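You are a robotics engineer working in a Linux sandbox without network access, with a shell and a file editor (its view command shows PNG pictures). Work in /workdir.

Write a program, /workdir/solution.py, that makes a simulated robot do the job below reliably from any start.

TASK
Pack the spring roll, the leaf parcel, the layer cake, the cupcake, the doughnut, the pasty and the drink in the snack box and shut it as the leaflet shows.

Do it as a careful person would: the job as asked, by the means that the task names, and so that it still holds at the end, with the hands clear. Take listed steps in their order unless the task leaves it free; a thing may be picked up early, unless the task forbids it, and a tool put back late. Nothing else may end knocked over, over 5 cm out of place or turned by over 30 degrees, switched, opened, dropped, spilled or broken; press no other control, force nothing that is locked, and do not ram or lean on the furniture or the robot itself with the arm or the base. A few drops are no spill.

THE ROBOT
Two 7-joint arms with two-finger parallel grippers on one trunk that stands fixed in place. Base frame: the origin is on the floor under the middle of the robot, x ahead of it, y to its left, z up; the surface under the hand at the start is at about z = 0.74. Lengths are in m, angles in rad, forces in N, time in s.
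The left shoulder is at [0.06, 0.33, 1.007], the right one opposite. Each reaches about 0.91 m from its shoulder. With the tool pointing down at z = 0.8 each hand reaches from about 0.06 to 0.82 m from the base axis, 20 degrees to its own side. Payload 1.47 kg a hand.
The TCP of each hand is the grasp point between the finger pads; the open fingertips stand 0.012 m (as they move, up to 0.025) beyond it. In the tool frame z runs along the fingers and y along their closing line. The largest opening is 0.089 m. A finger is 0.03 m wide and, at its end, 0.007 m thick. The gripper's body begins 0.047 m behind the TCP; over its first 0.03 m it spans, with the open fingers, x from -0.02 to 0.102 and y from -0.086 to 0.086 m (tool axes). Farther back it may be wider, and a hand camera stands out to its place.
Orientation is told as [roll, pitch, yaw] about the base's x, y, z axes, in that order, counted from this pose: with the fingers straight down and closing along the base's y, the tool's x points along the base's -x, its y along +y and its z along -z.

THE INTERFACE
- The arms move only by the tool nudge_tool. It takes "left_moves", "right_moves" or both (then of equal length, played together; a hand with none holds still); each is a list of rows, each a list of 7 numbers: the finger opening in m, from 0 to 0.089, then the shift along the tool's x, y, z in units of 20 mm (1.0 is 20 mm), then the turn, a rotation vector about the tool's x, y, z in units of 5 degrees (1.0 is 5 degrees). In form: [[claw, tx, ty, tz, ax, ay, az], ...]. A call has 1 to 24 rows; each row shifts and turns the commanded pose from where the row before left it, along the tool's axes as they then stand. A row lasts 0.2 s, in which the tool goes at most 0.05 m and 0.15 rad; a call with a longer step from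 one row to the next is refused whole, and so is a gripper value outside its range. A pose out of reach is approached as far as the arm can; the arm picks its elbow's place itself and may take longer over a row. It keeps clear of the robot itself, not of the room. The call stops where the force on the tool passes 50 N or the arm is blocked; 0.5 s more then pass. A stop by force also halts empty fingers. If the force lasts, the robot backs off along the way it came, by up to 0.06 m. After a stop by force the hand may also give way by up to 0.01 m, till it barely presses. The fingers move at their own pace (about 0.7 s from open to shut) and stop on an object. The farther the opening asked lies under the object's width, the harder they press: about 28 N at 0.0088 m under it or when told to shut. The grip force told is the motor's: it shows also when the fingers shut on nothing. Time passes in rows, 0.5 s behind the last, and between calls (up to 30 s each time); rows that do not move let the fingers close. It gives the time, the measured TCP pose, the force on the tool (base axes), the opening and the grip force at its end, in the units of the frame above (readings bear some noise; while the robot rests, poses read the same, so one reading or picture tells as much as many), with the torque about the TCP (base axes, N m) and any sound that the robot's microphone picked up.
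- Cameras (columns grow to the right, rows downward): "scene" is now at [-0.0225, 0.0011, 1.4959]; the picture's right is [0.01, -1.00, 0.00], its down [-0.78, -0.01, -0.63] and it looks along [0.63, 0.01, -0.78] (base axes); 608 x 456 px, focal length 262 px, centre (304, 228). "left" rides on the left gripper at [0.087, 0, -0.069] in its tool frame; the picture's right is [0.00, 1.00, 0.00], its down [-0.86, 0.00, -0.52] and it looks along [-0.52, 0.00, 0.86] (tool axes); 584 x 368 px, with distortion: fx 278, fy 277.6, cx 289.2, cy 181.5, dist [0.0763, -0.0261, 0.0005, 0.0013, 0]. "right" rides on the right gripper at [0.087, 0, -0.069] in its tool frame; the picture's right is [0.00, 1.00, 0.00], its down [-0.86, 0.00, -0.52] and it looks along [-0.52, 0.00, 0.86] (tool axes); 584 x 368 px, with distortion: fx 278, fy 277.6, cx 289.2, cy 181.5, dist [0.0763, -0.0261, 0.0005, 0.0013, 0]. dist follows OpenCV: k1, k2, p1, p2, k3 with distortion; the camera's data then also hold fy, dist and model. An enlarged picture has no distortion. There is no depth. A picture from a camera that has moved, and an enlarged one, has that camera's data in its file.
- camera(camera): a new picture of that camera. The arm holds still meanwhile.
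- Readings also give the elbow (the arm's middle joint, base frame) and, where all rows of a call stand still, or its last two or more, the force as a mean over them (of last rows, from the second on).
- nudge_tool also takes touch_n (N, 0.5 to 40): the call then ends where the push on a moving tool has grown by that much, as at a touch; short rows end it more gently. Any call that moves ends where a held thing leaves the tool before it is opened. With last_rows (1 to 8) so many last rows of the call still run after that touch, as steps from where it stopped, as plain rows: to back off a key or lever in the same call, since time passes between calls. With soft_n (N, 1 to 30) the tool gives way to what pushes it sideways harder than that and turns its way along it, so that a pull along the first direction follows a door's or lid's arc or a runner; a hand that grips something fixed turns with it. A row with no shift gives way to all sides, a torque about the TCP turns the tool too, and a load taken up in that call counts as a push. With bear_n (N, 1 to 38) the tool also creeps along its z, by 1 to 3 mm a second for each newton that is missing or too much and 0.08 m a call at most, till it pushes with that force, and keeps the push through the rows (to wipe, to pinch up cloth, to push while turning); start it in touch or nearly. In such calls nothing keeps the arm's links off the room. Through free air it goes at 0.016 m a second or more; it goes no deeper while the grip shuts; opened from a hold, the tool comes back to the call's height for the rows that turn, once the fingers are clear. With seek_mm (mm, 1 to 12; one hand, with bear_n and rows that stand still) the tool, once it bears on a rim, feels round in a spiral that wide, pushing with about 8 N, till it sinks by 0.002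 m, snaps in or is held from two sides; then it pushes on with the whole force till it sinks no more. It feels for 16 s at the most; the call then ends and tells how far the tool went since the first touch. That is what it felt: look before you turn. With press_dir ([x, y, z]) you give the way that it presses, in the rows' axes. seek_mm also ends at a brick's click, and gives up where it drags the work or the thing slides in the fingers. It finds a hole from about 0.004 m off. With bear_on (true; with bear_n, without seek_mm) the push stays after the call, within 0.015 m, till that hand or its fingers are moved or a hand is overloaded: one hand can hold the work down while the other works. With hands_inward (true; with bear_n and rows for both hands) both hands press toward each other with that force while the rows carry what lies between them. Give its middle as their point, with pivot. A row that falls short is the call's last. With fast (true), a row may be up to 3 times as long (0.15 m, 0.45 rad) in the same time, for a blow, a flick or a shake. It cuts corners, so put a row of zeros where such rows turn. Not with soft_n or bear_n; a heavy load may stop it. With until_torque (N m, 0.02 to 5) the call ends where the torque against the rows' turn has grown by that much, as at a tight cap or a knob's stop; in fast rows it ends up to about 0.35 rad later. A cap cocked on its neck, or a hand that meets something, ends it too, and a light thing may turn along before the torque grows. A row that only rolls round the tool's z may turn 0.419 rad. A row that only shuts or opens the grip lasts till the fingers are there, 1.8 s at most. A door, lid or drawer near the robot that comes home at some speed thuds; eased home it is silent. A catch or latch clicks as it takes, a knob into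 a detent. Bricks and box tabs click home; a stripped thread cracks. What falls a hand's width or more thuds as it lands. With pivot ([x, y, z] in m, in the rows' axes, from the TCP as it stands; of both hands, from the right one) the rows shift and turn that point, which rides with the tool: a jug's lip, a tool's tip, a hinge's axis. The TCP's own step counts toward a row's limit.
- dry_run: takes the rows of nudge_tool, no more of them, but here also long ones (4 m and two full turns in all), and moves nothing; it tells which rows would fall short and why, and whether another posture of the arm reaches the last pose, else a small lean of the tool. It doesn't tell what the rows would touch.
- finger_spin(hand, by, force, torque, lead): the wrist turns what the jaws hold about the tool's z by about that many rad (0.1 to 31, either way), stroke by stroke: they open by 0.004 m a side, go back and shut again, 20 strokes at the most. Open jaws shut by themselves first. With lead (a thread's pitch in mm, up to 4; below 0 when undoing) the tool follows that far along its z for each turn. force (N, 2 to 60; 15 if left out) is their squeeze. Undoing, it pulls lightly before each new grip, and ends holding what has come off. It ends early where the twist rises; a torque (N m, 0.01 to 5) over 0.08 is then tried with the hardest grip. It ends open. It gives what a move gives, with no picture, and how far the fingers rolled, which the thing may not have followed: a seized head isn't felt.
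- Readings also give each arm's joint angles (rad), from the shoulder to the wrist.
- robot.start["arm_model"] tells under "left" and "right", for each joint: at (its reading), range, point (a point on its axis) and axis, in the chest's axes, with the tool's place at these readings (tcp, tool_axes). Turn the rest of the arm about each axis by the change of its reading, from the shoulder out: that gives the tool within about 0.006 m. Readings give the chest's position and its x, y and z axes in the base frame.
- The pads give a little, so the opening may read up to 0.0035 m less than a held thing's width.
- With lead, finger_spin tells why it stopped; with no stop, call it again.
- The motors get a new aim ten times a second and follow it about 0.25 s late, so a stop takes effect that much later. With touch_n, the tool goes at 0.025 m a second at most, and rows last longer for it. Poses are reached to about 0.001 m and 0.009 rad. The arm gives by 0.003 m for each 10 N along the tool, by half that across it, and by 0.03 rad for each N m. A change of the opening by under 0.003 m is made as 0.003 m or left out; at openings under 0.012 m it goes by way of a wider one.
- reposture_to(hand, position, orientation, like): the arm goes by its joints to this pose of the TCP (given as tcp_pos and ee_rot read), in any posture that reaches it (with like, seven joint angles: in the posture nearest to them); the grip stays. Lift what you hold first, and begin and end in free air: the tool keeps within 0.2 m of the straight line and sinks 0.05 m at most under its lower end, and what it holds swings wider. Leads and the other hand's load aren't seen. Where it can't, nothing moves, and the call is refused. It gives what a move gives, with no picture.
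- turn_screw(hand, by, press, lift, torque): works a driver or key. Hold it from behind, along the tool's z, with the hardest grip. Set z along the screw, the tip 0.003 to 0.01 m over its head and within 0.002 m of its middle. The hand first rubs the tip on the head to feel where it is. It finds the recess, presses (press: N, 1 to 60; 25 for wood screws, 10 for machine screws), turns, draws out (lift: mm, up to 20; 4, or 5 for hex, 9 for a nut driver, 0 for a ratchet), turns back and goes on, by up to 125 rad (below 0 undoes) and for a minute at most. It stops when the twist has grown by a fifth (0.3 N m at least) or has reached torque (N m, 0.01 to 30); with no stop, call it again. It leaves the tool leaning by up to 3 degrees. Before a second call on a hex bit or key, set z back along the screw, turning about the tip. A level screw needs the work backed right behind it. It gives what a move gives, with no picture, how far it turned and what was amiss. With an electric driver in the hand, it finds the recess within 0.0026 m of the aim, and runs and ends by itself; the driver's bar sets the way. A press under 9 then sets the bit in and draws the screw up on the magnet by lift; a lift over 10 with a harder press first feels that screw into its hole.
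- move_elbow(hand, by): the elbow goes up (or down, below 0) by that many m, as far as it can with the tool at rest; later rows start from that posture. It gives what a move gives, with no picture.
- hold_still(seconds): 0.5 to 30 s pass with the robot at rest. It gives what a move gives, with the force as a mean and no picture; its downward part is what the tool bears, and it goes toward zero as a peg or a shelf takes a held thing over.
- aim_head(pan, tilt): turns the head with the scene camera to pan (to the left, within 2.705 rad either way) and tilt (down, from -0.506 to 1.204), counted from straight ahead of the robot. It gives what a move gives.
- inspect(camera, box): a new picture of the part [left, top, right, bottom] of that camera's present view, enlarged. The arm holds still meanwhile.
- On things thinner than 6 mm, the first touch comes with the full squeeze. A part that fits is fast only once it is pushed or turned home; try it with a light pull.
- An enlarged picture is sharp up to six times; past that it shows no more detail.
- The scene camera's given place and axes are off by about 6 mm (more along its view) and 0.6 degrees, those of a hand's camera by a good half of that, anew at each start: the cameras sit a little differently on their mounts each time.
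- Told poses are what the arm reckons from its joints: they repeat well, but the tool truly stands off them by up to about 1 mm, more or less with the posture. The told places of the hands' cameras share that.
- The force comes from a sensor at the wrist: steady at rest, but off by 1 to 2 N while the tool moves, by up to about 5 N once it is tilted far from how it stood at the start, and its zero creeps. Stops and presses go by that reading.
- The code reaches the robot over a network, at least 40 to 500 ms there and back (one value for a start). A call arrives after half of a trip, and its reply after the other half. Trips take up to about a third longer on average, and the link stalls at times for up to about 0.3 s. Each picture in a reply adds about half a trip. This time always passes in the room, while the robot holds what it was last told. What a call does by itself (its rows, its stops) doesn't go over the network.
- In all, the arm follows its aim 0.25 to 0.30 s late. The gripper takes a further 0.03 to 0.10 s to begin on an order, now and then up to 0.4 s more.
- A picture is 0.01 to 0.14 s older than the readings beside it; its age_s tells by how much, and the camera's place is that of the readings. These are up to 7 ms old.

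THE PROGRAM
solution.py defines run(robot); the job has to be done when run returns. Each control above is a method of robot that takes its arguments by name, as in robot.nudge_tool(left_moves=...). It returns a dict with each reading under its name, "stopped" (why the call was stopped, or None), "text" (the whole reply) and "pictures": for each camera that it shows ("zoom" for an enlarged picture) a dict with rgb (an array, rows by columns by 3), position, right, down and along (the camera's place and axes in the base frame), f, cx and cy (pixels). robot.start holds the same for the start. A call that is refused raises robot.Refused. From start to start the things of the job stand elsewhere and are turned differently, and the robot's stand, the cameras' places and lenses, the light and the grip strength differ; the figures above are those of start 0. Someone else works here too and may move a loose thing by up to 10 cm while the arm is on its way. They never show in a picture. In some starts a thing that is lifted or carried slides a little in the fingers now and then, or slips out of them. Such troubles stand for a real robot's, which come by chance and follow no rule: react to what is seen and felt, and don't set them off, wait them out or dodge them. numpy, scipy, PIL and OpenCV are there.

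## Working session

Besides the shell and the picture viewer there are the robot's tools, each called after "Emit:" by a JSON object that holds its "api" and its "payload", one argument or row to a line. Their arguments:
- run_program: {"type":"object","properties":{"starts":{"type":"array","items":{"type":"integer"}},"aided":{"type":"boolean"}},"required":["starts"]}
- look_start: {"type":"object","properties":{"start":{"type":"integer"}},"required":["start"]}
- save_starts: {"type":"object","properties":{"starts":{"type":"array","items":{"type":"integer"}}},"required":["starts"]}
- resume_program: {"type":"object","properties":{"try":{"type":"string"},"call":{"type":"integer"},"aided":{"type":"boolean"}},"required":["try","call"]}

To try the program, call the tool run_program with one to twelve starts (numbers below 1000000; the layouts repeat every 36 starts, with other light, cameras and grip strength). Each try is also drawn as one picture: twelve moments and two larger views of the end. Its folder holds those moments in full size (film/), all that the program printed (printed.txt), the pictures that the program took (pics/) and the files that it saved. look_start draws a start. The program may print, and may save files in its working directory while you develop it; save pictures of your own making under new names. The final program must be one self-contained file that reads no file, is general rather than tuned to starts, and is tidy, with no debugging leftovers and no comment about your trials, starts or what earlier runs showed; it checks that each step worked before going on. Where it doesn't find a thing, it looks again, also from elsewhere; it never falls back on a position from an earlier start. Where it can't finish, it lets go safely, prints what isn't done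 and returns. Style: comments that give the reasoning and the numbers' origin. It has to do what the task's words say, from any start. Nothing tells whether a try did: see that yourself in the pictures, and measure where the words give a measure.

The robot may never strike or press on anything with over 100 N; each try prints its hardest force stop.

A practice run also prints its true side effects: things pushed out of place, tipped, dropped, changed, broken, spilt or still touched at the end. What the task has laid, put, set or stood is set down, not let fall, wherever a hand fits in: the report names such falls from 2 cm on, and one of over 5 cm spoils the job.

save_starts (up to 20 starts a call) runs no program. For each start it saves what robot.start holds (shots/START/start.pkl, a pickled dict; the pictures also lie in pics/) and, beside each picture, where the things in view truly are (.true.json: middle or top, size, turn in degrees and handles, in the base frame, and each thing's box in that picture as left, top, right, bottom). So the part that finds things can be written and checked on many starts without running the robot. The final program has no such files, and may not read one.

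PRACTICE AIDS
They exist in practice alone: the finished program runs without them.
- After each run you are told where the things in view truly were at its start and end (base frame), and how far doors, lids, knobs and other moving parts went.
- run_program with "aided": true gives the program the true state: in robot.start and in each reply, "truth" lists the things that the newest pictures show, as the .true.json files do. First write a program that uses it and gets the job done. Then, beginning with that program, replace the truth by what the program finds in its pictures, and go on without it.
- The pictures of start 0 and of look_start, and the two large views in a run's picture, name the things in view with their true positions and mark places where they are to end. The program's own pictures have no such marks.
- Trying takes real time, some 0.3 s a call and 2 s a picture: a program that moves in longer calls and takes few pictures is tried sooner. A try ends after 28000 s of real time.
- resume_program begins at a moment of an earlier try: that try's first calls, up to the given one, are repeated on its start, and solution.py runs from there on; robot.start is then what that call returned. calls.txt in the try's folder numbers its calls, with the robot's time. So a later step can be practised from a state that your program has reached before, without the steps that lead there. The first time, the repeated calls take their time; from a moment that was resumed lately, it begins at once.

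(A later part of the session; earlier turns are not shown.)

```bash
cd /workdir/dev; cat p3_things.py p4_plan.py
```

```text
# ---------------------------------------------------------------- the box and the leaflet
# Box axes: origin on the table under the floor's middle, x toward the lid's hinge, y to the left.
# The sizes are those of the card, taken from close pictures.

RIM = .071      # the walls' height
BACK = .074     # from the middle to the front wall and to the back wall, which carries the hinge
LID = .145      # from the hinge to the tuck flap's crease
FLAP = .065
CREASE = .0975  # from the middle to a wing's crease; the side walls stand from 0.101 to 0.106
WING = [(.0085, 0), (.022, .005), (.0355, .017), (.047, .035), (.0625, .063), (.0625, .118), (0, .14)]  # out, along lid


def lid_frame(box, lid):
    """On the hinge, z along the lid; lid is 0 upright and 90 degrees shut."""
    return box @ shift(BACK, 0, RIM) @ turn(y=-lid)


def wing_frame(box, lid, fold, side):
    return lid_frame(box, lid) @ shift(y=side * CREASE) @ turn(z=side * fold)


def flap_frame(box, lid, fold):
    return lid_frame(box, lid) @ shift(z=LID) @ turn(y=-fold)


def both_sides(*lines):
    return [np.array(line) * [1, side, 1] for line in lines for side in (1, -1)]


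SHARP_EDGES = outline(*both_sides(  # the tray's rim, corners and foot, and the wings' outline
    [(-.073, .014, RIM), (-.073, .105, RIM)], [(-BACK, .1055, RIM), (-BACK, .1055, 0), (-BACK, 0, 0)],
    [(-BACK, .1068, RIM), (BACK, .1068, RIM)], [(-BACK, .101, RIM), (BACK, .101, RIM)],
    [(-BACK, .1055, 0), (BACK, .1055, 0)], [(BACK, CREASE + s, RIM + t) for s, t in WING]))
BOX_EDGES = np.concatenate([SHARP_EDGES, outline(*both_sides(  # with the shaded creases inside, and the flap
    [(-.05, .1, .002), (.073, .1, .002), (.073, 0, .002)], [(.073, .1, .002), (.073, .1, RIM)],
    [(BACK, y, RIM + LID + z) for y, z in ((.093, 0), (.093, .044), (.087, .059), (.072, FLAP), (0, FLAP))]))])

LEAFLET = turn(y=30 * DEG)  # the board, 0.42 by 0.305, leans back; origin in the middle of its foot
LEAFLET_EDGES = outline(*[apply(LEAFLET, [(0, y, z) for y, z in line]) for line in (
    [(-.21, .004), (.21, .004), (.21, .304), (-.21, .304), (-.21, .004)],
    [(-.085, .016), (-.184, .016), (-.184, .085), (-.085, .085), (-.085, .016)],
    *([(-.201, z), (.201, z)] for z in (.1005, .187)), *([(y, .013), (y, .274)] for y in (-.067, .067)),
    *([(y + .052, .066), (y + .017, .092), (y - .052, .067), (y - .052, .042), (y - .018, .017), (y + .052, .044),
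       (y + .052, .066)] for y in (0, .135)))], spacing=.012)


# ---------------------------------------------------------------- the food
# Sizes are from close pictures. tips: how high the fingertips stay while they hold it. squeeze: how far under
# its width the fingers are sent; that gives 1 to 3 N (the first, third, fourth and fifth give 0.6 N a mm).
# spots: in box axes, where it is set down, then where it is pushed to. The gripper only fits over the
# middle of the box, so the first five are pushed out to the sides and the back; the last two fill the middle.

Food = namedtuple("Food", "length width height corner tips squeeze spots")
FOODS = {
    "spring roll": Food(.078, .032, .026, .008, .010, .0035, [(-.017, .018), (-.017, .073)]),
    "leaf parcel": Food(.070, .030, .025, .008, .010, .0009, [(.003, -.02), (.035, -.02), (.035, -.073)]),
    "layer cake": Food(.056, .030, .024, .002, .009, .0015, [(-.035, -.02), (-.035, -.073)]),
    "cupcake": Food(.048, .048, .038, .024, .009, .005, [(0, -.013), (.046, -.03)]),
    "doughnut": Food(.054, .054, .021, .027, .003, .0045, [(-.003, .009), (.043, .027)]),
    "pasty": Food(.072, .032, .021, .016, .006, .0014, [(-.026, .022)]),
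    "drink": Food(.055, .055, .040, .0275, .027, .003, [(-.027, -.026)]),
}
FLOOR = .002  # the top of the box's floor


# ---------------------------------------------------------------- keeping clear

class Stuck(Exception):
    """The job can't go on; the message says why."""


def slab(pose, low, high, corner=0.0):
    """A block between two corners in the axes of pose; its upright edges may be rounded."""
    return pose @ shift(*np.add(low, high) / 2), np.subtract(high, low) / 2, corner


def clearance(slabs, centres, radii):
    """The least distance between the balls (the last axis of centres) and the slabs."""
    least = np.inf
    for pose, half, corner in slabs:
        out = np.abs((centres - pose[:3, 3]) @ pose[:3, :3]) - half
        flat = np.hypot(np.maximum(out[..., 0] + corner, 0), np.maximum(out[..., 1] + corner, 0)) - corner
        least = np.minimum(least, (np.hypot(np.maximum(flat, 0), np.maximum(out[..., 2], 0)) - radii).min(-1))
    return least


def food_balls(food, pose):
    """Balls that fill a food lying at pose."""
    r, end = max(food.width, food.height) / 2, (food.length - food.width) / 2
    return np.c_[apply(pose, [(x, 0, food.height / 2) for x in (-end, 0, end)]), [r] * 3]


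class Scene:
    """Where things were last seen."""

    def __init__(self, box):
        self.bench = self.box = box
        self.leaflet = None
        self.foods = {}
        self.folds = 0.0, 0.0, 0.0  # of the lid, its wings and its flap

    def room(self):
        """The table, the wall at its right end and the other job's things on its left, each with a margin."""
        slabs = [slab(shift(z=TABLE), (-2, -2, -1), (2, 2, -.004)),
                 slab(self.bench, (-2, -1, -1), (2, -.55, 2)),
                 slab(self.bench, (-.4, .4, 0), (.5, 1.5, .09)), slab(self.bench, (.18, .46, 0), (.5, 1.5, .38))]
        if self.leaflet is None:  # until it has been measured, keep off the whole corner that it stands in
            return slabs + [slab(self.bench, (.11, -.6, 0), (.5, -.03, .29))]
        return slabs + [slab(self.leaflet @ LEAFLET, (-.008, -.218, 0), (.02, .218, .313))]

    def tray(self):
        return [slab(self.box, (x - .001, -.106, 0), (x + .001, .106, RIM)) for x in (-BACK, BACK)] \
            + [slab(self.box, (-BACK, y - .003, 0), (BACK, y + .003, RIM)) for y in (-.103, .103)]

    def lid(self):
        lid, wings, flap = self.folds
        return [slab(lid_frame(self.box, lid), (-.002, -.1, 0), (.002, .1, LID)),
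                slab(flap_frame(self.box, lid, flap), (-.002, -.093, 0), (.002, .093, FLAP))] \
            + [slab(wing_frame(self.box, lid, wings, side) @ shift(y=side * .031), (-.002, -.031, .01), (.002, .031, .14))
               for side in (1, -1)]

    def food_slabs(self, without=None):
        foods = [(FOODS[name], pose) for name, pose in self.foods.items() if name != without]
        return [slab(pose, (-f.length / 2, -f.width / 2, 0), (f.length / 2, f.width / 2, f.height), f.corner)
                for f, pose in foods]

    def slabs(self, without=None):
        return self.room() + self.tray() + self.lid() + self.food_slabs(without)

    def in_box(self, name):
        """The food's pose in box axes if it lies in the box, else None."""
        pose = inverse(self.box) @ self.foods.get(name, shift(9))
        return pose if abs(pose[0, 3]) < BACK and abs(pose[1, 3]) < .1 else None

    def move_box(self, box):
        """What is in the box goes with it."""
        self.foods = {name: pose if self.in_box(name) is None else box @ self.in_box(name)
                      for name, pose in self.foods.items()}
        self.box = box

    def with_box(self, box):
        """The scene as it would be with the box at another place."""
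        other = copy(self)
        other.move_box(box)
        return other


LEVERS = np.array([.5, .5, .3, .4, .2, .2, .1])  # about how far the hand goes for a radian of each joint


class Planner:
    """Finds postures and ways between them that touch nothing."""

    def __init__(self, rig):
        self.rig = rig

    def postures(self, hand, ways, balls, slabs, least=.002):
        """ways: (N, K) tool poses, each row to be passed on straight lines; balls: the hand and its load.
        Gives for each way the best first posture and its cost, which is infinite where there is none."""
        arm = self.rig.arm[hand]
        best, costs = np.zeros((len(ways), 7)), np.full(len(ways), np.inf)
        spare = clearance(slabs, apply(ways, balls[:, :3]), balls[:, 3]).min(1)
        free = np.flatnonzero(spare > least)
        for swivel in (-.7, -.35, 0, .35, .7) if len(free) else ():
            first, good = arm.solve(ways[free, 0], swivel)
            q, strain = first, np.zeros(len(free))
            for k in range(ways.shape[1]):
                last, (q, there) = q, arm.follow(q, ways[free, k])
                centres, radii = arm.shape(q, balls[:0])
                good &= there & arm.sound(q) & (clearance(slabs, centres, radii) > .015)
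                # Fast joints mean a singular wrist; an elbow that swings inward nears the head and the other arm.
                strain = np.maximum(strain, np.abs(q - last).max(-1) + 5 * np.maximum(.24 - arm.side * centres[:, 3, 1], 0))
            cost = np.where(good, strain + .3 * abs(swivel) + .01 / spare[free], np.inf)
            better = cost < costs[free]
            best[free[better]], costs[free[better]] = first[better], cost[better]
        return best, costs

    def open_to(self, hand, way, balls, slabs):
        """Whether the arm can pass these tool poses from where it is without a touch."""
        arm, q = self.rig.arm[hand], self.rig.joints(hand)
        for pose in way:
            q, there = arm.follow(q, pose)
            if not there or np.minimum(q - arm.low, arm.high - q).min() < .01 or clearance(slabs, *arm.shape(q, balls)) < 0:
                return False
        return True

    def spare(self, hand, q, balls, slabs):
        """The clearance of postures q from the slabs and from the other arm."""
        other = HANDS[hand == "left"]
        centres, radii = self.rig.arm[hand].shape(q, balls)
        theirs, sizes = self.rig.arm[other].shape(self.rig.joints(other), hand_balls(self.rig.gap[other]))
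        apart = np.linalg.norm(centres[..., None, radii > .0075, :] - theirs[sizes > .0075, None], axis=-1) \
            - radii[radii > .0075] - sizes[sizes > .0075, None]
        return np.minimum(clearance(slabs, centres, radii), apart.min((-1, -2)) - .02)

    def routes(self, hand, q, balls, slabs, margin):
        """Lists of postures that lead to q with the joints moving evenly from one to the next. A swing is less
        exact than rows, so its clearance has to grow from that of the two ends up to margin, over 0.4 m."""
        arm, start = self.rig.arm[hand], self.rig.joints(hand)
        balls = np.r_[balls, [[.094, 0, -.084, .03]]]  # the camera's corners, which may sweep round
        ends = np.array([start, q])
        least = self.spare(hand, ends, balls, slabs) - .004

        def length(a, b):
            return np.linalg.norm((b - a) * LEVERS, axis=-1)

        def extend(a, b):
            """The last clear posture on the way from a to b, and whether that is b."""
            way = np.linspace(a, b, 3 + int(np.abs(b - a).max() / .08))
            need = np.minimum((least + margin * length(way[:, None], ends) / .4).min(1), margin)
            clear = self.spare(hand, way, balls, slabs) > need
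            return way[max(np.argmin(np.r_[clear, False]) - 1, 0)], clear.all()

        def shorten(route):
            if len(route) == 1:
                return []
            far = next(i for i in range(len(route) - 1, 0, -1) if i == 1 or extend(route[0], route[i])[1])
            return [route[far]] + shorten(route[far:])

        if extend(start, q)[1]:
            yield [q]
        # Else two trees grow from the ends, toward postures between them with the tool drawn up, back or aside.
        chance = np.random.default_rng(0)
        between = start + chance.choice([0, 0, .5, 1, 1], (900, 1)) * (q - start)
        poses = arm.tool(between)
        poses[:, :3, 3] += chance.uniform([-.35, -.35, 0], [.08, .35, .3], (900, 3)) * np.linspace(.3, 1, 900)[:, None] ** .5
        stops, there = arm.follow(between, poses, 8)
        trees = [[[start]], [[q]]]
        for stop in stops[there & arm.sound(stops)]:
            branches = []
            for tree in trees:
                branch = tree[length(np.array([branch[-1] for branch in tree]), stop).argmin()]
                stop, met = extend(branch[-1], stop)
                branches.append(branch + [stop])
                tree.append(branches[-1])
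            if met:
                route = branches[0] + branches[1][-2::-1]
                yield shorten(route if route[0] is start else route[::-1])
            trees.reverse()

    def travel(self, hand, q, goal, balls, slabs):
        """Takes the hand to posture q (tool pose goal); the robot may refuse a way, then the next is tried."""
        for margin in (.04, .04, .025, .025):
            before = self.rig.joints(hand)
            found = self.routes(hand, q, balls, slabs, margin)
            routes = list(islice(found, 1))
            if routes and len(routes[0]) > 1:
                routes += islice(found, 6)
                routes.sort(key=lambda route: (np.linalg.norm(np.diff([before] + route, axis=0) * LEVERS, axis=1) + .1).sum())
            for route in chain(routes, islice(found, 6)):
                if all(self.rig.swing(hand, stop) for stop in route[:-1]) and self.rig.swing(hand, q, goal):
                    return True
                if np.abs(self.rig.joints(hand) - before).max() > .01:
                    break
        return False
```

```bash
cd /workdir/dev; cat p5a_food.py p5_eyes_aided.py p7_shut.py e12.py dbg.py
```

```text
# ---------------------------------------------------------------- finding the food
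# A tint is (log red / green, log blue / green), counted from the table's own, which takes the camera's colour cast
# out. From light to shade each surface moves along a line of tints; these were read off close pictures.
# profile: of the part that has the colour, (height, how far it lies inside the food's outline) in mm.

Look = namedtuple("Look", "tints profile")
PLAIN = (-.03, .08), (.13, -.27)  # the table and the card
LOOKS = {  # the surest colours first
    "leaf parcel": Look(((-.35, -.45), (-.62, -.92)), ((2, 3), (7, 1.5), (17, 1), (21, 2.5), (24, 7))),
    "drink": Look(((-.3, .35), (-.9, .6)), ((40, 4),)),
    "layer cake": Look(((.7, .13), (1.25, .2)), ((23, 1),)),
    "spring roll": Look(((.29, -.58), (.45, -.8)), ((2, 4), (11, 1), (21, 3), (24, 9))),
    "pasty": Look(((.13, -.48), (.26, -.85)), ((7, 2), (14, 8), (21, 12))),
    "cupcake": Look(((.2, .18), (.42, .22)), ((22, 2), (31, 4), (38, 12))),
    "doughnut": Look(((.14, .02), (.5, -.3)), ((11, 1.5), (15, 2), (19, 5.5))),
}
GRID = np.stack(np.meshgrid(*[np.arange(-64, 65) * .001] * 2), -1)  # the patch that a food is measured on

Sighting = namedtuple("Sighting", "pose match share")  # how well outline and colour agree; how much of it is in view


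def tints(view):
    logs = np.log(cv2.GaussianBlur(view.rgb.astype(np.float32), (0, 0), 1) + 2)
    return logs[..., ::2] - logs[..., 1:2]


def colour_masks(view, table):
    """For each food, the pixels whose tint is nearest to its line, without specks, thin fringes and holes."""
    tint, distances = tints(view) - np.float32(table), []
    for a, b in np.float32([look.tints for look in LOOKS.values()] + [PLAIN]):
        along = np.clip((tint - a) @ (b - a) / ((b - a) @ (b - a)), 0, 1)
        distances.append(cv2.magnitude(*cv2.split(tint - a - along[..., None] * (b - a))))
    nearest, masks = np.argmin(distances, 0), {}
    for number, name in enumerate(LOOKS):
        mask = cv2.morphologyEx(np.uint8(nearest == number), cv2.MORPH_OPEN, np.ones((3, 3)))
        blobs, _ = cv2.findContours(mask, cv2.RETR_EXTERNAL, cv2.CHAIN_APPROX_SIMPLE)
        masks[name] = cv2.drawContours(np.zeros(mask.shape, np.float32), blobs, -1, 1, cv2.FILLED)
    return masks


def outside(name, points, slopes, place):
    """How far each line of sight passes outside the food that lies at place (x, y, heading). A line is given by
    its point on the table and its sideways travel for a metre of height."""
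    food, (heights, insets) = FOODS[name], np.transpose(LOOKS[name].profile) / 1000
    cos, sin = np.cos(place[2]), np.sin(place[2])
    out = np.abs((points + heights[:, None, None] * slopes - place[:2]) @ [[cos, -sin], [sin, cos]]) \
        - (food.length / 2 - food.corner, food.width / 2 - food.corner)
    distance = np.hypot(*np.maximum(out, 0).T) + np.minimum(out.max(-1), 0).T - food.corner
    return (distance + insets).min(1)


def fit_food(view, masks, name, guess, slabs, headings=(0,)):
    """Lays the food's outline on the rim of its colour, near the pose guess. Where the rim runs along something
    that may hide the food, it isn't used; what the rest leaves open stays as guessed."""
    level = np.mean(LOOKS[name].profile, 0)[0] / 1000
    patch = apply(guess, np.dstack([GRID, np.full(GRID.shape[:2], level)]))
    clear = view.shows(patch, slabs, grow=.002)
    colour = (view.sample(masks[name], patch) > .5) & clear
    count, blobs, stats, _ = cv2.connectedComponentsWithStats(np.uint8(colour))
    if count < 2:
        return Sighting(guess, 0, 0)
    colour = blobs == 1 + stats[1:, cv2.CC_STAT_AREA].argmax()
    clear &= colour | (view.sample(sum(masks.values()) - masks[name], patch) < .1)
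    rim = colour & (cv2.erode(np.uint8(colour), None) == 0) & (cv2.erode(np.uint8(clear), np.ones((5, 5)), borderValue=0) > 0)
    eye = (inverse(guess) @ view.pose)[:3, 3]
    slopes = (eye[:2] - GRID) / (eye[2] - level)
    points = GRID - level * slopes

    def errors(place, start):
        return np.r_[outside(name, points[rim], slopes[rim], place), (place - start) * [.2, .2, .005]] / .001

    starts = [np.r_[GRID[colour].mean(0) * (len(headings) > 1), angle] for angle in headings]
    place = min((least_squares(errors, start, args=[start], loss="soft_l1", x_scale=[1, 1, 30], xtol=1e-3, max_nfev=20)
                 for start in starts), key=lambda result: result.cost).x
    shape = outside(name, points.reshape(-1, 2), slopes.reshape(-1, 2), place).reshape(colour.shape) < 0
    return Sighting(guess @ shift(*place[:2]) @ turn(z=place[2]),
                    (shape & colour).sum() / ((shape & clear) | colour).sum(), (shape & clear).sum() / max(shape.sum(), 1))


def finger_slabs(tool, gap):
    """The pads, and the links that stand out behind them."""
    return [slab(tool @ turn(z=angle), (-.016, gap / 2 + .002, -.09), (.016, gap / 2 + wide, tip_depth(gap) - back))
            for angle in (0, np.pi) for wide, back in ((.008, 0), (.018, .016), (.04, .05))]


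FINGER_EDGES = outline(*both_sides(  # the open fingertips as the hand's camera sees them, in tool axes
    [(.016, .0514, -.001), (.016, .0514, .0105), (.016, .0464, .0105)], [(.013, .0444, .0105), (-.012, .0444, .0105)],
    [(-.014, .0444, .008), (-.014, .0444, -.025)]), spacing=.0015)


class Eyes:
    def __init__(self, rig):
        self.rig = rig
        self.mount = {"scene": np.eye(4)}
        pictures = rig.now["pictures"]
        for hand in HANDS:
            view = View(pictures[hand])
            edges = apply(inverse(CAMERA), FINGER_EDGES.reshape(-1, 3)).reshape(-1, 2, 3)
            pose, score = fit_edges(view, edges, view.told, [.012, .012, .012, 0, 0, .001], .002, .0001)
            self.mount[hand] = inverse(pose) @ view.told
        c = TRUTH['snack box']['centre']
        self.scene = Scene(shift(c[0], c[1], TABLE))
        self.log = []
        self.take()

    def take(self):
        for n in FOODS:
            if n in TRUTH:
                t = TRUTH[n]; f = FOODS[n]
                yaw = t['yaw'] * DEG if f.length > f.width else heading(self.scene.foods.get(n, np.eye(4)))
                self.scene.foods[n] = shift(*t['centre'][:2], TABLE) @ turn(z=yaw)
        t = TRUTH['snack box']
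        self.scene.box = shift(*t['centre'][:2], TABLE) @ turn(z=wrap(t['yaw'] * DEG + np.pi / 2, np.pi))

    def look(self, camera):
        import sys
        tag = ' '.join([sys._getframe(i).f_code.co_name for i in (1, 2)] + [str(sys._getframe(i).f_locals.get(k, '')) for i, k in ((1, 'name'), (1, 'stage'))])
        reply = self.rig.call("camera", camera=camera)
        self.take()
        seen = [t['name'] for t in reply['truth']]
        self.log.append(dict(tag=tag, camera=camera, mount=self.mount[camera], truth=dict(TRUTH), seen=seen, aim=dict(self.rig.aim),
                             gap=dict(self.rig.gap), now={k: v for k, v in self.rig.now.items() if k not in ('pictures', 'truth', 'arm_model')}))
        pickle.dump(self.log, open('log.pkl', 'wb'))
        view = View(reply["pictures"][camera], self.mount[camera]); view.seen = seen
        return view

    def in_hand(self, hand, name, pose):
        seen = self.look(hand).seen
        self.log[-1]['grip'] = pose
        t = TRUTH[name]
        d = (inverse(self.rig.aim[hand]) @ np.r_[t['centre'], 1])[:3] - (inverse(pose) @ [0, 0, FOODS[name].height / 2, 1])[:3]
        if np.abs(d).max() > .0025 or t['tilt'] > 3: print('   in hand', d.round(3), t['tilt'], self.rig.now[hand + '_finger_force'])
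        if name not in seen: del self.scene.foods[name]; del TRUTH[name]; return None
        if np.abs(d).max() > .03: return None
        return pose @ shift(*-d * [1, 0, 1]) if np.abs(d).max() > .002 else pose

    def find_leaflet(self, view):
        pose, score = fit_edges(view, LEAFLET_EDGES, self.scene.bench @ shift(.19, -.33), [.09, .11, 0, 0, 0, .22], .012)
        print('leaflet', (inverse(self.scene.bench) @ pose)[:2, 3].round(3), round(heading(pose) / DEG, 1), round(score, 2))
        self.scene.leaflet = pose


WINGS_IN = 94 * DEG   # a little past square, so that they pass inside the side walls
LID_HALF = 40 * DEG   # the wings are caught behind the walls here, and the fingers that hold them are still clear
LID_REST = 45 * DEG   # where the lid rests on the lower finger while the flap is folded
FLAP_IN = 126 * DEG   # from 102 degrees on, the flap's tip swings inside the front wall; the box yields 10 or more
FORK = .08            # the opening that holds the lid and a wing loosely
LEVER, SLANT = .045, 30 * DEG


def wing_pinch(box, lid, fold, side, back=0.0):
    """Holds a wing's top corner from above; the lean keeps the hands apart when both wings are folded."""
    return wing_frame(box, lid, fold, side) @ shift(0, side * .047, .133) @ turn(x=-side * 12 * DEG) \
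        @ turn(z=side * 90 * DEG) @ DOWN @ shift(z=-back)


def lid_fork(box, side, slant, back=0.0):
    """Reaches in from the side, with one finger under the wing's long edge and the other over the lid."""
    return lid_frame(box, LID_REST) @ shift(FORK / 2 - .0625, side * CREASE, .108) @ turn(x=side * (90 * DEG + slant)) \
        @ turn(z=side * 90 * DEG) @ shift(z=.011 - tip_depth(FORK) - back)


def flap_vee(box, lid, fold, about, lift=0.0):
    """A row with one fingertip on the flap's back. From a right angle on, the other one lies on the lid."""
    gap = LEVER * np.sin(max(fold, 90 * DEG)) / np.cos(SLANT)
    T = lid_frame(box, lid) @ turn(y=SLANT)
    T[:3, 3] = apply(flap_frame(box, lid, fold), [(.001 + lift, 0, LEVER)])[0]
    return T @ shift(gap / 2) @ turn(z=about) @ DOWN @ shift(z=-tip_depth(gap)), gap


def lid_press(box, lid, lean, gap, about):
    """A row with the rear fingertip where flap_vee leaves it on the lid."""
    T = box @ turn(y=-lean)
    T[:3, 3] = apply(lid_frame(box, lid), [(.001, 0, LID - .047)])[0]
    return T @ shift(-gap / 2) @ turn(z=about) @ DOWN @ shift(z=-tip_depth(gap)), gap


def fork_ways(box, side):
    return np.array([[lid_fork(box, side, slant * DEG, back) for back in (.06, 0)] for slant in (0, 15, 30)])


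def tuck_rows(box, about):
    """The rows that fold the flap, and those that then lower the lid: up to 72 degrees with the flap held in,
    and, as its tip is then behind the front wall, the rest of the way with one finger on the lid."""
    lids = np.linspace(LID_REST, 72 * DEG, 18)
    gap = flap_vee(box, 0, FLAP_IN, about)[1]
    return ([flap_vee(box, LID_HALF, 0, about, lift) for lift in (.06, .04, .02, .01)]
            + [flap_vee(box, LID_REST, fold, about) for fold in np.linspace(0, FLAP_IN, 24)],
            [flap_vee(box, lid, FLAP_IN, about) for lid in lids]
            + [lid_press(box, lids[-1], lean, gap, about) for lean in np.linspace(lids[-1] - SLANT, 0, 8)]
            + [lid_press(box, lids[-1], 0, wider, about) for wider in np.linspace(gap, .065, 4)]
            + [lid_press(box, lid, 0, .065, about) for lid in np.linspace(lids[-1], 90 * DEG, 12)])


class Shutter(Hands):
    def fold_wings(self):
        rig, scene = self.rig, self.scene
        box = scene.box
        steps = [(0, fold) for fold in np.linspace(0, WINGS_IN, 20)] + [(lid, WINGS_IN) for lid in np.linspace(0, LID_HALF, 21)]
        rig.fingers(left=.03, right=.03)
        for hand in HANDS:
            way = [wing_pinch(box, 0, 0, SIDE[hand], .06)] + [wing_pinch(box, *step, SIDE[hand]) for step in steps[::4]]
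            if self.go(hand, np.array([way]), hand_balls(0), scene.room(), work=scene.slabs()) is None:
                raise Stuck(f"the {hand} hand doesn't get to its wing")
            self.eyes.look(hand)  #D
        rig.play({hand: rig.line(rig.aim[hand], wing_pinch(box, 0, 0, SIDE[hand]), .03, .015) for hand in HANDS})
        rig.fingers(left=0, right=0)
        print('pinch', [rig.now[h + '_width'] for h in HANDS])  #D
        rig.play({hand: [(wing_pinch(box, *step, SIDE[hand]), 0) for step in steps] for hand in HANDS})
        scene.folds = LID_HALF, WINGS_IN, 0
        angs(rig, 'wings')  #D

    def let_go_wing(self, hand):
        self.rig.fingers(**{hand: .03})
        self.rig.glide(hand, wing_pinch(self.scene.box, LID_HALF, WINGS_IN - 2 * DEG, SIDE[hand], .06))

    def tuck_flap(self):
        rig, scene = self.rig, self.scene
        box, room = scene.box, scene.room()
        choices = [tuck_rows(box, about * DEG) for about in (90, -90)]
        tucks = np.array([[T for T, _ in (fold + lower)[::3]] for fold, lower in choices])
        holder, folder = min((HANDS, HANDS[::-1]), key=lambda hands: (hands[0] == "right")
                             + self.plan.postures(hands[0], fork_ways(box, SIDE[hands[0]]), hand_balls(FORK), room)[1].min()
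                             + self.plan.postures(hands[1], tucks, hand_balls(.05), room)[1].min())
        self.let_go_wing(holder)
        forks = fork_ways(box, SIDE[holder])
        rig.fingers(**{holder: FORK})
        best = self.go(holder, forks, hand_balls(FORK), room, work=scene.slabs())
        if best is None:
            raise Stuck("no hand gets to the lid's side")
        out, fork = forks[best]
        rig.glide(holder, fork, .015)
        self.let_go_wing(folder)
        rig.fingers(**{folder: choices[0][0][0][1]})
        best = self.go(folder, tucks, hand_balls(.05), room, work=scene.slabs())
        if best is None:
            raise Stuck("no hand gets to the flap")
        fold, lower = choices[best]
        rig.play({folder: fold})
        rig.glide(holder, out)
        angs(rig, 'fork out ' + holder, (holder,))  #D
        rig.play({folder: lower[:18]})
        angs(rig, 'lower', (holder,))  #D
        rig.play({folder: lower[18:]})
        rig.glide(folder, shift(z=.08) @ rig.aim[folder])
        scene.folds = 90 * DEG, 90 * DEG, 90 * DEG
        angs(rig, 'free', (holder, 'scene'))  #D

def run(robot):
    rig=Rig(robot); eyes=Eyes(rig); P=Packer(rig,eyes); S=Shutter(rig,eyes)
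    P.survey()
    try:
        for n in FOODS: P.pack(n)
        for _ in range(2):
            if apart(P.scene.box,P.scene.bench)>.03: P.slide_box(P.scene.bench)
        for h in HANDS: P.make_way(h)
        S.fold_wings(); S.tuck_flap()
    except Stuck as e: print('STUCK',e)
    for h in HANDS: P.make_way(h)
    eyes.look('scene')


import pickle
AM={'left': {'at': [1.38963, -0.52674, -0.99065, 2.23559, -0.45867, 1.25, -2.51851], 'range': [[-3.05433, 3.05433], [-2.02458, 2.05949], [-3.05433, 3.05433], [-0.05236, 3.15905], [-3.05433, 3.05433], [-1.65806, 3.10669], [-3.05433, 3.05433]], 'point': [[0.06, 0.33, 0.0], [0.06, 0.33, 0.0], [0.0335, 0.4749, 0.2533], [0.0811, 0.4583, 0.2678], [0.383, 0.2839, 0.2253], [0.383, 0.2839, 0.2253], [0.4446, 0.2396, 0.1282]], 'axis': [[0.0, 0.0, -1.0], [0.9836, 0.1802, 0.0], [0.0906, -0.4944, -0.8645], [0.4088, 0.81, -0.4204], [-0.7706, 0.5532, 0.3165], [0.5831, 0.8124, -0.0004], [0.0012, -0.0004, 1.0]], 'slides': [False, False, False, False, False, False, False], 'tcp': [0.4444, 0.2397, -0.0216], 'tool_axes': [[-1.0, -0.0006, 0.0012], [-0.0006, 1.0, 0.0004], [-0.0012, 0.0004, -1.0]]}, 'right': {'at': [1.49802, -0.4016, -0.89448, 2.03104, -0.31643, 1.37706, -2.43578], 'range': [[-3.05433, 3.05433], [-2.02458, 2.05949], [-3.05433, 3.05433], [-0.05236, 3.15905], [-3.05433, 3.05433], [-1.65806, 3.10669], [-3.05433, 3.05433]], 'point': [[0.06, -0.33, 0.0], [0.06, -0.33, 0.0], [0.0517, -0.4442, 0.2697], [0.0947, -0.4171, 0.2825], [0.3768, -0.2081, 0.29], [0.3768, -0.2081, 0.29], [0.4349, -0.1586, 0.1932]], 'axis': [[0.0, 0.0, 1.0], [-0.9974, 0.0727, 0.0], [-0.0284, -0.3899, 0.9204], [-0.5721, 0.7614, 0.3049], [0.747, 0.6372, -0.1895], [-0.6491, 0.7607, -0.0007], [0.0028, 0.0015, -1.0]], 'slides': [False, False, False, False, False, False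, False], 'tcp': [0.4353, -0.1583, 0.0434], 'tool_axes': [[-1.0, -0.0005, -0.0028], [-0.0005, 1.0, 0.0015], [0.0028, 0.0015, -1.0]]}}
TRUTH={}
_call=Rig.call
def _dbg_call(self,name,**a):
    try: r=_call(self,name,**a)
    except self.robot.Refused as e:
        print('   !! refused',name,str(e)[:200]); raise
    for t in r.get('truth') or []: TRUTH[t['name']]=t
    for l in r['text'].split('\n'):
        if any(k in l for k in('leant','stopped','sound','heard','short','reach')) and 'as much as was asked' not in l and not('left the tool' in l and 'row 1' in l): print('   !! t=%.0f'%r.get('t',-1),l[:l.find(';')][:110])
    return r
Rig.call=_dbg_call
_init=Rig.__init__
def _dbg_init(self,robot):
    if 'arm_model' not in robot.start: robot.start['arm_model']=AM
    for t in robot.start.get('truth') or []: TRUTH[t['name']]=t
    _init(self,robot)
Rig.__init__=_dbg_init
def angs(rig,tag,cams=('scene',)):
    for k in list(TRUTH):
        if 'now' in TRUTH[k]: del TRUTH[k]
    for c in cams: rig.call('camera',camera=c)
    g=lambda n:TRUTH.get('snack box '+n,{}).get('now')
    b=TRUTH.get('snack box',{})
    f=TRUTH.get('snack box tuck flap')
    if f: tag+=' [lid %.1f]'%np.degrees(np.arccos(min(1,(f['pivot'][2]-.811)/.145)))
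    print(tag,'lid',g('lid'),'flap',g('tuck flap'),'LW',g('left lid wing'),'RW',g('right lid wing'),'box',b.get('centre'),b.get('yaw'),b.get('tilt'),'F',rig.now['left_force'],rig.now['right_force'])

def inhand(rig,hand,name,grip):
    t=TRUTH.get(name)
    if not t: return
    d=((inverse(rig.aim[hand]) @ np.r_[t['centre'], 1])[:3] - (inverse(grip.pose) @ [0, 0, FOODS[name].height / 2, 1])[:3])
    if np.abs(d).max()>.002 or t['tilt']>2: print('  in hand', d.round(4), t['tilt'], rig.now[hand + '_finger_force'])

def tell(self, name, tag):
    if name not in self.scene.foods: print('  ',tag,'not seen'); return
    P = inverse(self.scene.box) @ self.scene.foods[name]
    B = inverse(self.scene.bench) @ self.scene.box
    t=TRUTH.get(name); b=TRUTH.get('snack box'); x=''
    if t and b:
        TB=shift(*b['centre'][:2],TABLE)@turn(z=b['yaw']*DEG+np.pi/2); e=(inverse(TB)@np.r_[t['centre'],1])[:2]-P[:2,3]; eb=(TB-self.scene.box)[:2,3]
        if np.abs(e).max()>.002: x+=' true+%s'%(e*1000).round()
        if np.abs(eb).max()>.002: x+=' box+%s'%(eb*1000).round()
        if t['tilt']>3: x+=' TILT %s'%t['tilt']
    f=FOODS[name]
    print('  ', tag, (P[:2, 3]*1000).round().astype(int), round(wrap(heading(P),np.pi) / DEG) if f.length>f.width else '', x, 't%d'%self.rig.now['t'],end='' if tag=='set' and len(f.spots)>1 else '\n')
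```

```bash
cd /workdir/dev; cat p6_pack.py
```

```text
# ---------------------------------------------------------------- the job

class Hands:
    """Moves that the packing and the shutting share."""

    def __init__(self, rig, eyes):
        self.rig, self.eyes, self.scene, self.plan = rig, eyes, eyes.scene, Planner(rig)

    def go(self, hand, ways, balls, slabs, costs=0.0, load=np.zeros((0, 4)), work=()):
        """Takes the hand to the first pose of the cheapest of the ways that it can follow; gives its number, or None.
        work: more slabs, which the ways themselves may touch."""
        postures, strain = self.plan.postures(hand, ways, balls, slabs)
        costs = costs + strain + .1 * np.abs(postures - self.rig.joints(hand)).max(1)
        moving = np.r_[hand_balls(self.rig.gap[hand]), load]
        for best in np.argsort(costs)[:3]:
            if np.isfinite(costs[best]) and self.plan.travel(hand, postures[best], ways[best, 0], moving, [*slabs, *work]):
                return best
        return None

    def look_at(self, hand, point, far, yaws=range(0, 360, 30)):
        """A picture of the point from about so far off, with the box not in between; None if there's no such place."""
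        choices = np.array(list(product(yaws, (0, -20, 15), (1, .8, 1.2))))
        poses = np.array([shift(*point) @ turn(z=yaw * DEG) @ turn(y=pitch * DEG) @ DOWN
                          @ shift(*-CAMERA[:3, 3] - share * far * CAMERA[:3, 2]) for yaw, pitch, share in choices])
        sight = point + np.linspace(.1, 1, 60)[:, None] * ((poses @ CAMERA)[:, None, :3, 3] - point)
        costs = np.where(clearance(self.scene.lid() + self.scene.tray(), sight, 0) > .008, 0, np.inf)
        costs += np.abs(choices[:, 1]) / 100 + np.abs(choices[:, 2] - 1)
        wide = hand_balls(self.rig.gap[hand]) + [0, 0, 0, .025]
        if self.go(hand, poses[:, None], wide, self.scene.slabs(), costs) is not None:
            return self.eyes.look(hand)

    def make_way(self, hand):
        """Draws the other hand back to its own side, over the table's near edge."""
        other = HANDS[hand == "left"]
        x, y, _ = self.rig.pose(other)[:3, 3]
        if x < .36 and SIDE[other] * y > .31:
            return
        poses = np.array([shift(.33, SIDE[other] * y, 1.02) @ turn(z=yaw * DEG) @ DOWN
                          for y in (.36, .32) for yaw in range(0, 360, 45)])
        if self.go(other, poses[:, None], hand_balls(self.rig.gap[other]), self.scene.slabs()) is None:
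            raise Stuck(f"the {other} arm finds no way back")

    def slide_box(self, place):
        """Pinches the top of a side wall (these are double, and stiff lengthwise) and slides the box to place."""
        rig, scene, gap = self.rig, self.scene, .035

        def way(hold):
            return [shift(z=.07) @ scene.box @ hold] + [blend(scene.box, place, s) @ hold for s in (0, .5, 1)]

        holds = np.array([shift(-.025, side * .103, RIM - .02) @ turn(y=pitch * DEG) @ DOWN @ shift(z=-tip_depth(0))
                          for side in (1, -1) for pitch in (0, -10)])
        ways, balls, slabs = np.array([way(hold) for hold in holds]), hand_balls(gap), scene.room() + scene.food_slabs()
        across = {hand: .3 * (holds[:, 1, 3] * SIDE[hand] < 0) for hand in HANDS}
        hand = min(HANDS, key=lambda h: (self.plan.postures(h, ways, balls, slabs)[1] + across[h]).min())
        self.make_way(hand)
        rig.fingers(**{hand: gap})
        best = self.go(hand, ways, balls, slabs, across[hand], work=scene.tray() + scene.lid())
        if best is None:
            raise Stuck("no hand gets to the box's side")
        before = scene.box
        self.eyes.look(hand)
        if apart(before, scene.box) > .02:
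            return
        over, at, _, there = way(holds[best])
        rig.glide(hand, over)
        if rig.glide(hand, at, .02):
            rig.fingers(**{hand: 0})
            print('  wall', rig.now[hand + '_width'])  #D
            if .003 < rig.now[hand + "_width"] < .012:  # the wall reads 0.007
                rig.glide(hand, there, .01)
                scene.move_box(rig.aim[hand] @ inverse(holds[best]))
            rig.fingers(**{hand: gap})
        rig.glide(hand, shift(z=.07) @ rig.aim[hand])
        self.eyes.look(hand)


Grip = namedtuple("Grip", "pose yaw width cost")


def grips(food):
    """Ways to hold a food: the tool's pose in its axes, the width between the fingers, and how ill it suits."""
    if food.length == food.width:
        choices = [(yaw, 0, 0, food.width) for yaw in range(0, 360, 15)]
    else:  # across it, in its middle or a little short of that, or with a sideways lean; else by its ends
        choices = [(yaw, roll, short, food.width) for yaw in (0, 180)
                   for roll, short in ((0, 0), (0, .009), (-10, 0), (10, 0), (-18, 0), (18, 0))]
        choices += [(yaw, 0, 0, food.length) for yaw in (90, 270)]
    for (yaw, roll, short, width), pitch in product(choices, (0, -10, 10, -20, 20, -30, 30, -40, 40, -52, 52)):
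        T = turn(z=yaw * DEG) @ shift(-short) @ turn(y=pitch * DEG) @ turn(x=roll * DEG) @ DOWN
        # The pads' middle line goes through the food's middle, and their lowest corner is at the height of tips.
        tips = (.003 if roll else food.tips) + .016 * abs(np.sin(pitch * DEG)) + (width / 2 + .012) * abs(T[2, 1])
        pads = (tips + food.height) / 2
        T[:3, 3] += [0, 0, pads] + T[:3, 2] * ((tips - pads) / T[2, 2] - tip_depth(width))
        yield Grip(T, yaw * DEG, width,
                   abs(pitch) / 50 + (abs(pitch) > 45) + (roll / 12) ** 2 + 20 * short + 2 * (width > food.width))


Option = namedtuple("Option", "cost hand grip straight")  # straight: it can go into the box as it is held
SLACK = .022    # the fingers' opening beyond the food's width on the way down
LOOSE = .008    # and on letting go
HOVER = .095    # how high over its place a food travels: the rim and a finger's width


def holding(grip):
    """The hand both as it holds and as it lets go."""
    return np.r_[hand_balls(grip.width), hand_balls(min(grip.width + LOOSE, .089))]


def pick_way(tool):
    return [tool @ shift(z=-.08), tool @ shift(z=-.035), tool, shift(z=.03) @ tool]


def put_way(tool):
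    return [shift(z=HOVER) @ tool, shift(z=HOVER / 2) @ tool, tool]


class Packer(Hands):

    # -- looking round

    def survey(self):
        bench = self.scene.bench
        view = self.look_at("right", apply(bench, [(.17, -.27, .03)])[0], .45, yaws=(0, 20, -20))
        if view:
            self.eyes.find_leaflet(view)
        self.look_at("left", apply(bench, [(.12, .18, 0)])[0], .4)
        self.eyes.look("scene")
        self.search(*FOODS)

    def search(self, *names):
        """Looks from more and more places until these foods are found: behind the box, in it, and round it."""
        places = [self.scene.box @ shift(*place) for place in ((.2, .06), (.2, -.1), (-.01, 0))]
        places += [self.scene.bench @ shift(u, v) for u in (-.18, .05, .25) for v in (-.25, 0, .25)]
        for place in [None] + places:
            if all(name in self.scene.foods for name in names):
                return
            if place is None:
                for hand in HANDS:
                    self.make_way(hand)
                self.eyes.look("scene")
                continue
            for hand in sorted(HANDS, key=lambda h: -SIDE[h] * place[1, 3]):
                self.make_way(hand)
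                if self.look_at(hand, place[:3, 3] + [0, 0, .02], .3):
                    break

    # -- choosing

    @staticmethod
    def spot(scene, name):
        """The free place nearest to the food's own where an upright hand can set it down in the box."""
        food = FOODS[name]
        grip = next(grips(food))
        offsets = sorted(product(np.arange(-12, 13) * .003, repeat=2), key=np.linalg.norm)
        places = np.array([scene.box @ shift(*np.add(food.spots[0], offset), FLOOR) for offset in offsets])
        hand, load = holding(grip), food_balls(food, np.eye(4))
        room = np.minimum(clearance(scene.slabs(name), apply(places @ grip.pose, hand[:, :3]), hand[:, 3]),
                          clearance(scene.tray() + scene.food_slabs(name), apply(places, load[:, :3]), load[:, 3]))
        return places[np.argmax(np.minimum(room, .003))]

    def options(self, scene, name, among=None):
        """All ways to take the food, the best first."""
        slabs, spot, found = scene.slabs(name), self.spot(scene, name), []
        among = among or list(product(HANDS, grips(FOODS[name])))
        for hand, width in sorted({(hand, grip.width) for hand, grip in among}):
            some = [grip for h, grip in among if (h, grip.width) == (hand, width)]
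            ways = np.array([pick_way(scene.foods[name] @ grip.pose) for grip in some])
            picks = self.plan.postures(hand, ways, hand_balls(min(width + SLACK, .089)), slabs, .005)
            some = [(q, cost + grip.cost, grip) for q, cost, grip in zip(*picks, some) if np.isfinite(cost)]
            if some:
                ways = np.array([put_way(spot @ turn(z=-grip.yaw) @ grip.pose) for *_, grip in some])
                for (q, cost, grip), end, put in zip(some, *self.plan.postures(hand, ways, holding(some[0][2]), slabs)):
                    straight = np.isfinite(put) and grip.cost < .4
                    found.append(Option(cost + (.05 * np.abs(end - q).max() if straight else 1.3), hand, grip, straight))
        return sorted(found, key=lambda option: option.cost)

    def room_for(self, name, worst, least):
        """Where the lid keeps the hand off a food: a place for the box, at least so far off, that costs less than worst,
        the slabs that the box sweeps on its way, and the foods in that way."""
        scene = self.scene
        boxless = scene.with_box(shift(z=-1) @ scene.box)
        among = [(option.hand, option.grip) for option in self.options(boxless, name)[:40]]
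        loose = {other: food_balls(FOODS[other], pose) for other, pose in scene.foods.items() if scene.in_box(other) is None}
        places = []
        for du, dv in product(np.arange(0, -.21, -.04), np.arange(-.12, .13, .04)):
            place = scene.bench @ shift(du, dv)
            swept = [slab(blend(scene.box, place, s), (-BACK, -.106, 0), (BACK, .106, RIM)) for s in np.linspace(0, 1, 9)]
            blocking = [other for other, b in loose.items()
                        if clearance(swept[1:], b[:, :3], b[:, 3]) < min(.012, clearance(swept[:1], b[:, :3], b[:, 3]))]
            wing = apply(place, [(BACK, -.16, RIM + .06), (BACK, -.16, RIM + .12)])
            # Nearer than 0.39, or in front of a shoulder, the wrist can't stand as the packing needs it.
            if place[0, 3] > .39 and abs(place[1, 3]) < .19 and apart(place, scene.box) > least \
                    and name not in blocking and clearance(scene.room(), wing, 0) > .02:
                places.append((.7 + 4 * apart(place, scene.box) + 1.2 * len(blocking), place, swept, blocking))
        best = None
        for cost, place, swept, blocking in sorted(places, key=lambda p: p[0]):
            if among and cost + .7 < worst:
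                options = self.options(scene.with_box(place), name, among)
                if options and cost + options[0].cost < worst and all(self.options(scene, other) for other in blocking):
                    worst, best = cost + options[0].cost, (place, swept, blocking)
        return best

    # -- doing

    def reach(self, name, options):
        """Takes an open hand over the food by one of the best options; gives that, or None."""
        for option in options[:1] + options[2:9:3]:
            gap = min(option.grip.width + SLACK, .089)
            self.make_way(option.hand)
            self.rig.fingers(**{option.hand: gap})
            way = np.array([pick_way(self.scene.foods[name] @ option.grip.pose)])
            if self.go(option.hand, way, hand_balls(gap), self.scene.slabs(name), work=self.scene.food_slabs()) is not None:
                return option
        return None

    def squeeze(self, hand, name, width):
        """Closes in the least steps that the fingers take, as a fast closing dents, until they press with 0.55 N:
        in free air they read 0.3 N at most."""
        for more in (0, .0009, .0018, .003, .005, .007):
            gap = width - FOODS[name].squeeze - more
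            for opening in np.arange(gap, width - more + .0032, .0032)[::-1]:
                self.rig.fingers(**{hand: opening})
            forces = [self.rig.now[hand + "_finger_force"]]
            while len(forces) < 4 and forces[0] < .9:
                forces.append(self.rig.call("hold_still", seconds=.5)[hand + "_finger_force"])
            if more or np.mean(forces) > 4: print('   gap %.1f w %.1f' % (gap * 1000, self.rig.now[hand + '_width'] * 1000), forces)  #D
            if np.mean(forces) > .55:
                return True
        return False

    def pick(self, name, hand, grip):
        """From over the food, goes down in two steps with a look before each and after them, as it may be moved
        meanwhile; then lifts it. Tells whether the hand holds it."""
        rig, scene = self.rig, self.scene
        gap, top = rig.gap[hand], rig.aim[hand]
        for stage, leeway in enumerate((.025, .012, .007)):
            before = scene.foods[name]
            if name not in self.eyes.look(hand).seen or apart(before, scene.foods[name]) > leeway:
                print('   moved at stage', stage)  #D
                break
            way = np.array(pick_way(scene.foods[name] @ grip.pose))
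            if stage < 2 and not self.plan.open_to(hand, way, hand_balls(gap), scene.slabs(name)):
                print('   blocked at stage', stage)  #D
                break
            if stage == 0:
                top = way[0]
                rig.glide(hand, top)
                rig.glide(hand, way[1], .02)
            elif stage == 1:
                if not rig.glide(hand, way[2], touch_n=4):
                    break
            elif self.squeeze(hand, name, grip.width):
                rig.glide(hand, shift(z=.03) @ rig.aim[hand], .015)
                if self.eyes.in_hand(hand, name, grip.pose) is not None:
                    return True
                print('   lost on lifting')  #D
        rig.fingers(**{hand: gap})
        rig.glide(hand, top)
        self.eyes.look(hand)
        return False

    def put(self, name, hand, grip, places, costs=0.0):
        """Carries the food to the best of places(), and sets it down there."""
        rig, scene = self.rig, self.scene
        load, pose = food_balls(FOODS[name], inverse(grip.pose)), grip.pose
        for _ in range(3):
            ways = np.array([put_way(place @ pose) for place in places()])
            best = self.go(hand, ways, holding(grip), scene.slabs(name), costs, load)
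            box = scene.box
            pose = self.eyes.in_hand(hand, name, pose)
            if pose is None:
                print('   lost on the way')  #D
                return
            if best is not None and apart(box, scene.box) < .02:
                break
        else:
            raise Stuck(f"there's no way to a place for the {name}")
        place = places()[best]
        tool = place @ pose
        rig.glide(hand, shift(z=HOVER) @ tool)
        rig.glide(hand, shift(z=.012) @ tool, .02)
        rig.glide(hand, shift(z=-.002) @ tool, .003, touch_n=2)
        rig.fingers(**{hand: min(grip.width + LOOSE, .089)})
        scene.foods[name] = place
        rig.glide(hand, shift(z=HOVER) @ tool)
        self.eyes.look(hand)

    def set_aside(self, name, hand, grip, keep_free=()):
        """Sets the food down on the open table, where an upright hand can take it."""
        scene = self.scene
        spots = np.array([shift(x, y, TABLE) for x in np.arange(.32, .63, .05) for y in np.arange(-.35, .36, .05)])
        slabs = scene.slabs(name)[1:] + list(keep_free)
        room = clearance(slabs, spots[:, None, :3, 3] + [[0, 0, .03], [0, 0, .12]], np.array([.04, .07]))
        room[(inverse(scene.bench) @ spots)[:, 0, 3] < -.29] = 0  # the table's edge is 0.365 from where the box stood
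        room[np.abs((inverse(scene.box) @ spots)[:, :2, 3]).max(1) < .11] = 0
        costs = np.linalg.norm(spots[:, :2, 3] - [.42, .1 * SIDE[hand]], axis=1) * 3 + .02 / np.clip(room, 1e-4, .06)
        some = np.argsort(costs)[:10]
        turns = [turn(z=yaw * DEG) for yaw in range(0, 360, 30)]
        self.put(name, hand, grip, lambda: [spots[i] @ T for i in some for T in turns], np.repeat(costs[some], len(turns)))

    def push_ways(self, name, goal):
        """The opening, the tool's ways (over it, behind it, at the goal, backed off) and their costs for a push over
        the box's floor. The edges of two fingers keep a round food on course, and set a long one square."""
        box, food, start = self.scene.box, FOODS[name], self.scene.in_box(name)
        course = np.arctan2(*np.subtract(goal, start[:2, 3])[::-1])
        yaw, gap = course - wrap(course, 90 * DEG) * 2 / 3, .026
        first = last = np.sqrt(food.width ** 2 - gap ** 2) / 2  # from the food's middle back to the fingers
        # The hand leans toward the robot to stay off the lid.
        choices = [(about, share * lean, lean, 0) for about, share, lean in product((0, 180), (0, 1), (0, 7, 12, 17, 28, 32))]
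        if food.length > food.width:
            yaw, gap = course - wrap(course, 90 * DEG), .016
            skew = heading(start) - yaw
            first = (food.length * abs(np.cos(skew)) + food.width * abs(np.sin(skew))) / 2
            last = (food.length if abs(np.cos(skew)) > .7 else food.width) / 2
            if abs(np.sin(yaw)) > .7:  # in the box's front the hand only fits with a finger's back ahead, rolled off the wall
                choices += [(about, 0, 0, roll) for about in (90, 270) for roll in (6, 12)]
        ahead, balls = np.array([np.cos(yaw), np.sin(yaw)]), hand_balls(gap)

        def tool(place, behind, about, lean, roll=0):
            T = shift(*place - (behind + (gap / 2 + .0115 if about % 180 else .016)) * ahead) @ turn(y=-lean * DEG) \
                @ turn(x=roll * DEG * ahead[1]) @ turn(z=yaw + about * DEG) @ DOWN @ shift(z=-tip_depth(gap))
            return box @ shift(z=FLOOR + .006 - (apply(T, balls[:, :3])[:, 2] - balls[:, 3]).min()) @ T

        ways = [[shift(z=HOVER) @ tool(start[:2, 3], first, about, early), tool(start[:2, 3], first + .006, about, early),
                 tool(goal, last, about, lean, roll), tool(goal, last + .005, about, lean, roll)]
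                for about, early, lean, roll in choices]
        return gap, np.array(ways), np.array(choices)[:, 2] / 100

    def push(self, name, goal):
        rig, scene = self.rig, self.scene
        gap, ways, costs = self.push_ways(name, goal)
        balls, slabs = hand_balls(gap), scene.slabs(name)
        totals = {hand: (self.plan.postures(hand, ways, balls, slabs)[1] + costs).min()
                  + .5 * (apart(rig.pose(hand), ways[0, 0]) > .15) for hand in HANDS}
        hand = min(totals, key=totals.get)
        if not np.isfinite(totals[hand]):
            print('  no push', sorted(clearance(slabs, apply(ways, balls[:, :3]), balls[:, 3]).round(3).tolist(), key=min)[-1])  #D
            return False
        self.make_way(hand)
        rig.fingers(**{hand: gap})
        best = self.go(hand, ways, balls, slabs, costs)
        if best is None:
            return False
        _, behind, there, off = ways[best]
        if rig.glide(hand, behind, .02) and rig.glide(hand, there, .007):
            start = scene.in_box(name)
            scene.foods[name] = scene.box @ shift(*goal - start[:2, 3]) @ start
            rig.glide(hand, off)
        rig.glide(hand, shift(z=HOVER) @ rig.aim[hand])
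        self.eyes.look(hand)
        return True

    def stow(self, name):
        """Pushes a food that lies in the box to its own place."""
        tell(self, name, 'set')  #D
        for goal in FOODS[name].spots[1:]:
            for _ in range(2):
                pose = self.scene.in_box(name)
                if pose is None or np.linalg.norm(pose[:2, 3] - goal) < .008 or not self.push(name, goal):
                    break
                tell(self, name, 'pushed')  #D

    def pack(self, name):
        scene, cramped = self.scene, False
        for _ in range(12):
            self.search(name)
            if name not in scene.foods:
                raise Stuck(f"the {name} can't be found")
            if scene.in_box(name) is not None:
                return self.stow(name)
            options = [] if cramped else self.options(scene, name)
            cost = options[0].cost if options else 9
            room = self.room_for(name, cost, .06 if cramped else .02) if cost > 2.8 else None
            taken, keep_free, cramped = name, (), False
            if room:
                place, keep_free, blocking = room
                print(name, 'room', (inverse(scene.bench) @ place)[:2, 3].round(2), blocking)  #D
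                if not blocking:
                    self.slide_box(place)
                    continue
                taken, options = blocking[0], self.options(scene, blocking[0])
            option = self.reach(taken, options)
            if option is None:
                print('   no route')  #D
                cramped = True
                continue
            _, hand, grip, straight = option
            print(taken, hand, '%.1f %.1f' % (option.cost, grip.cost), straight)  #D
            if self.pick(taken, hand, grip):
                if straight and taken == name:
                    self.put(name, hand, grip, lambda: [self.spot(scene, name) @ turn(z=-grip.yaw)])
                else:
                    self.set_aside(taken, hand, grip, keep_free)
        raise Stuck(f"the {name} didn't get into the box")
```

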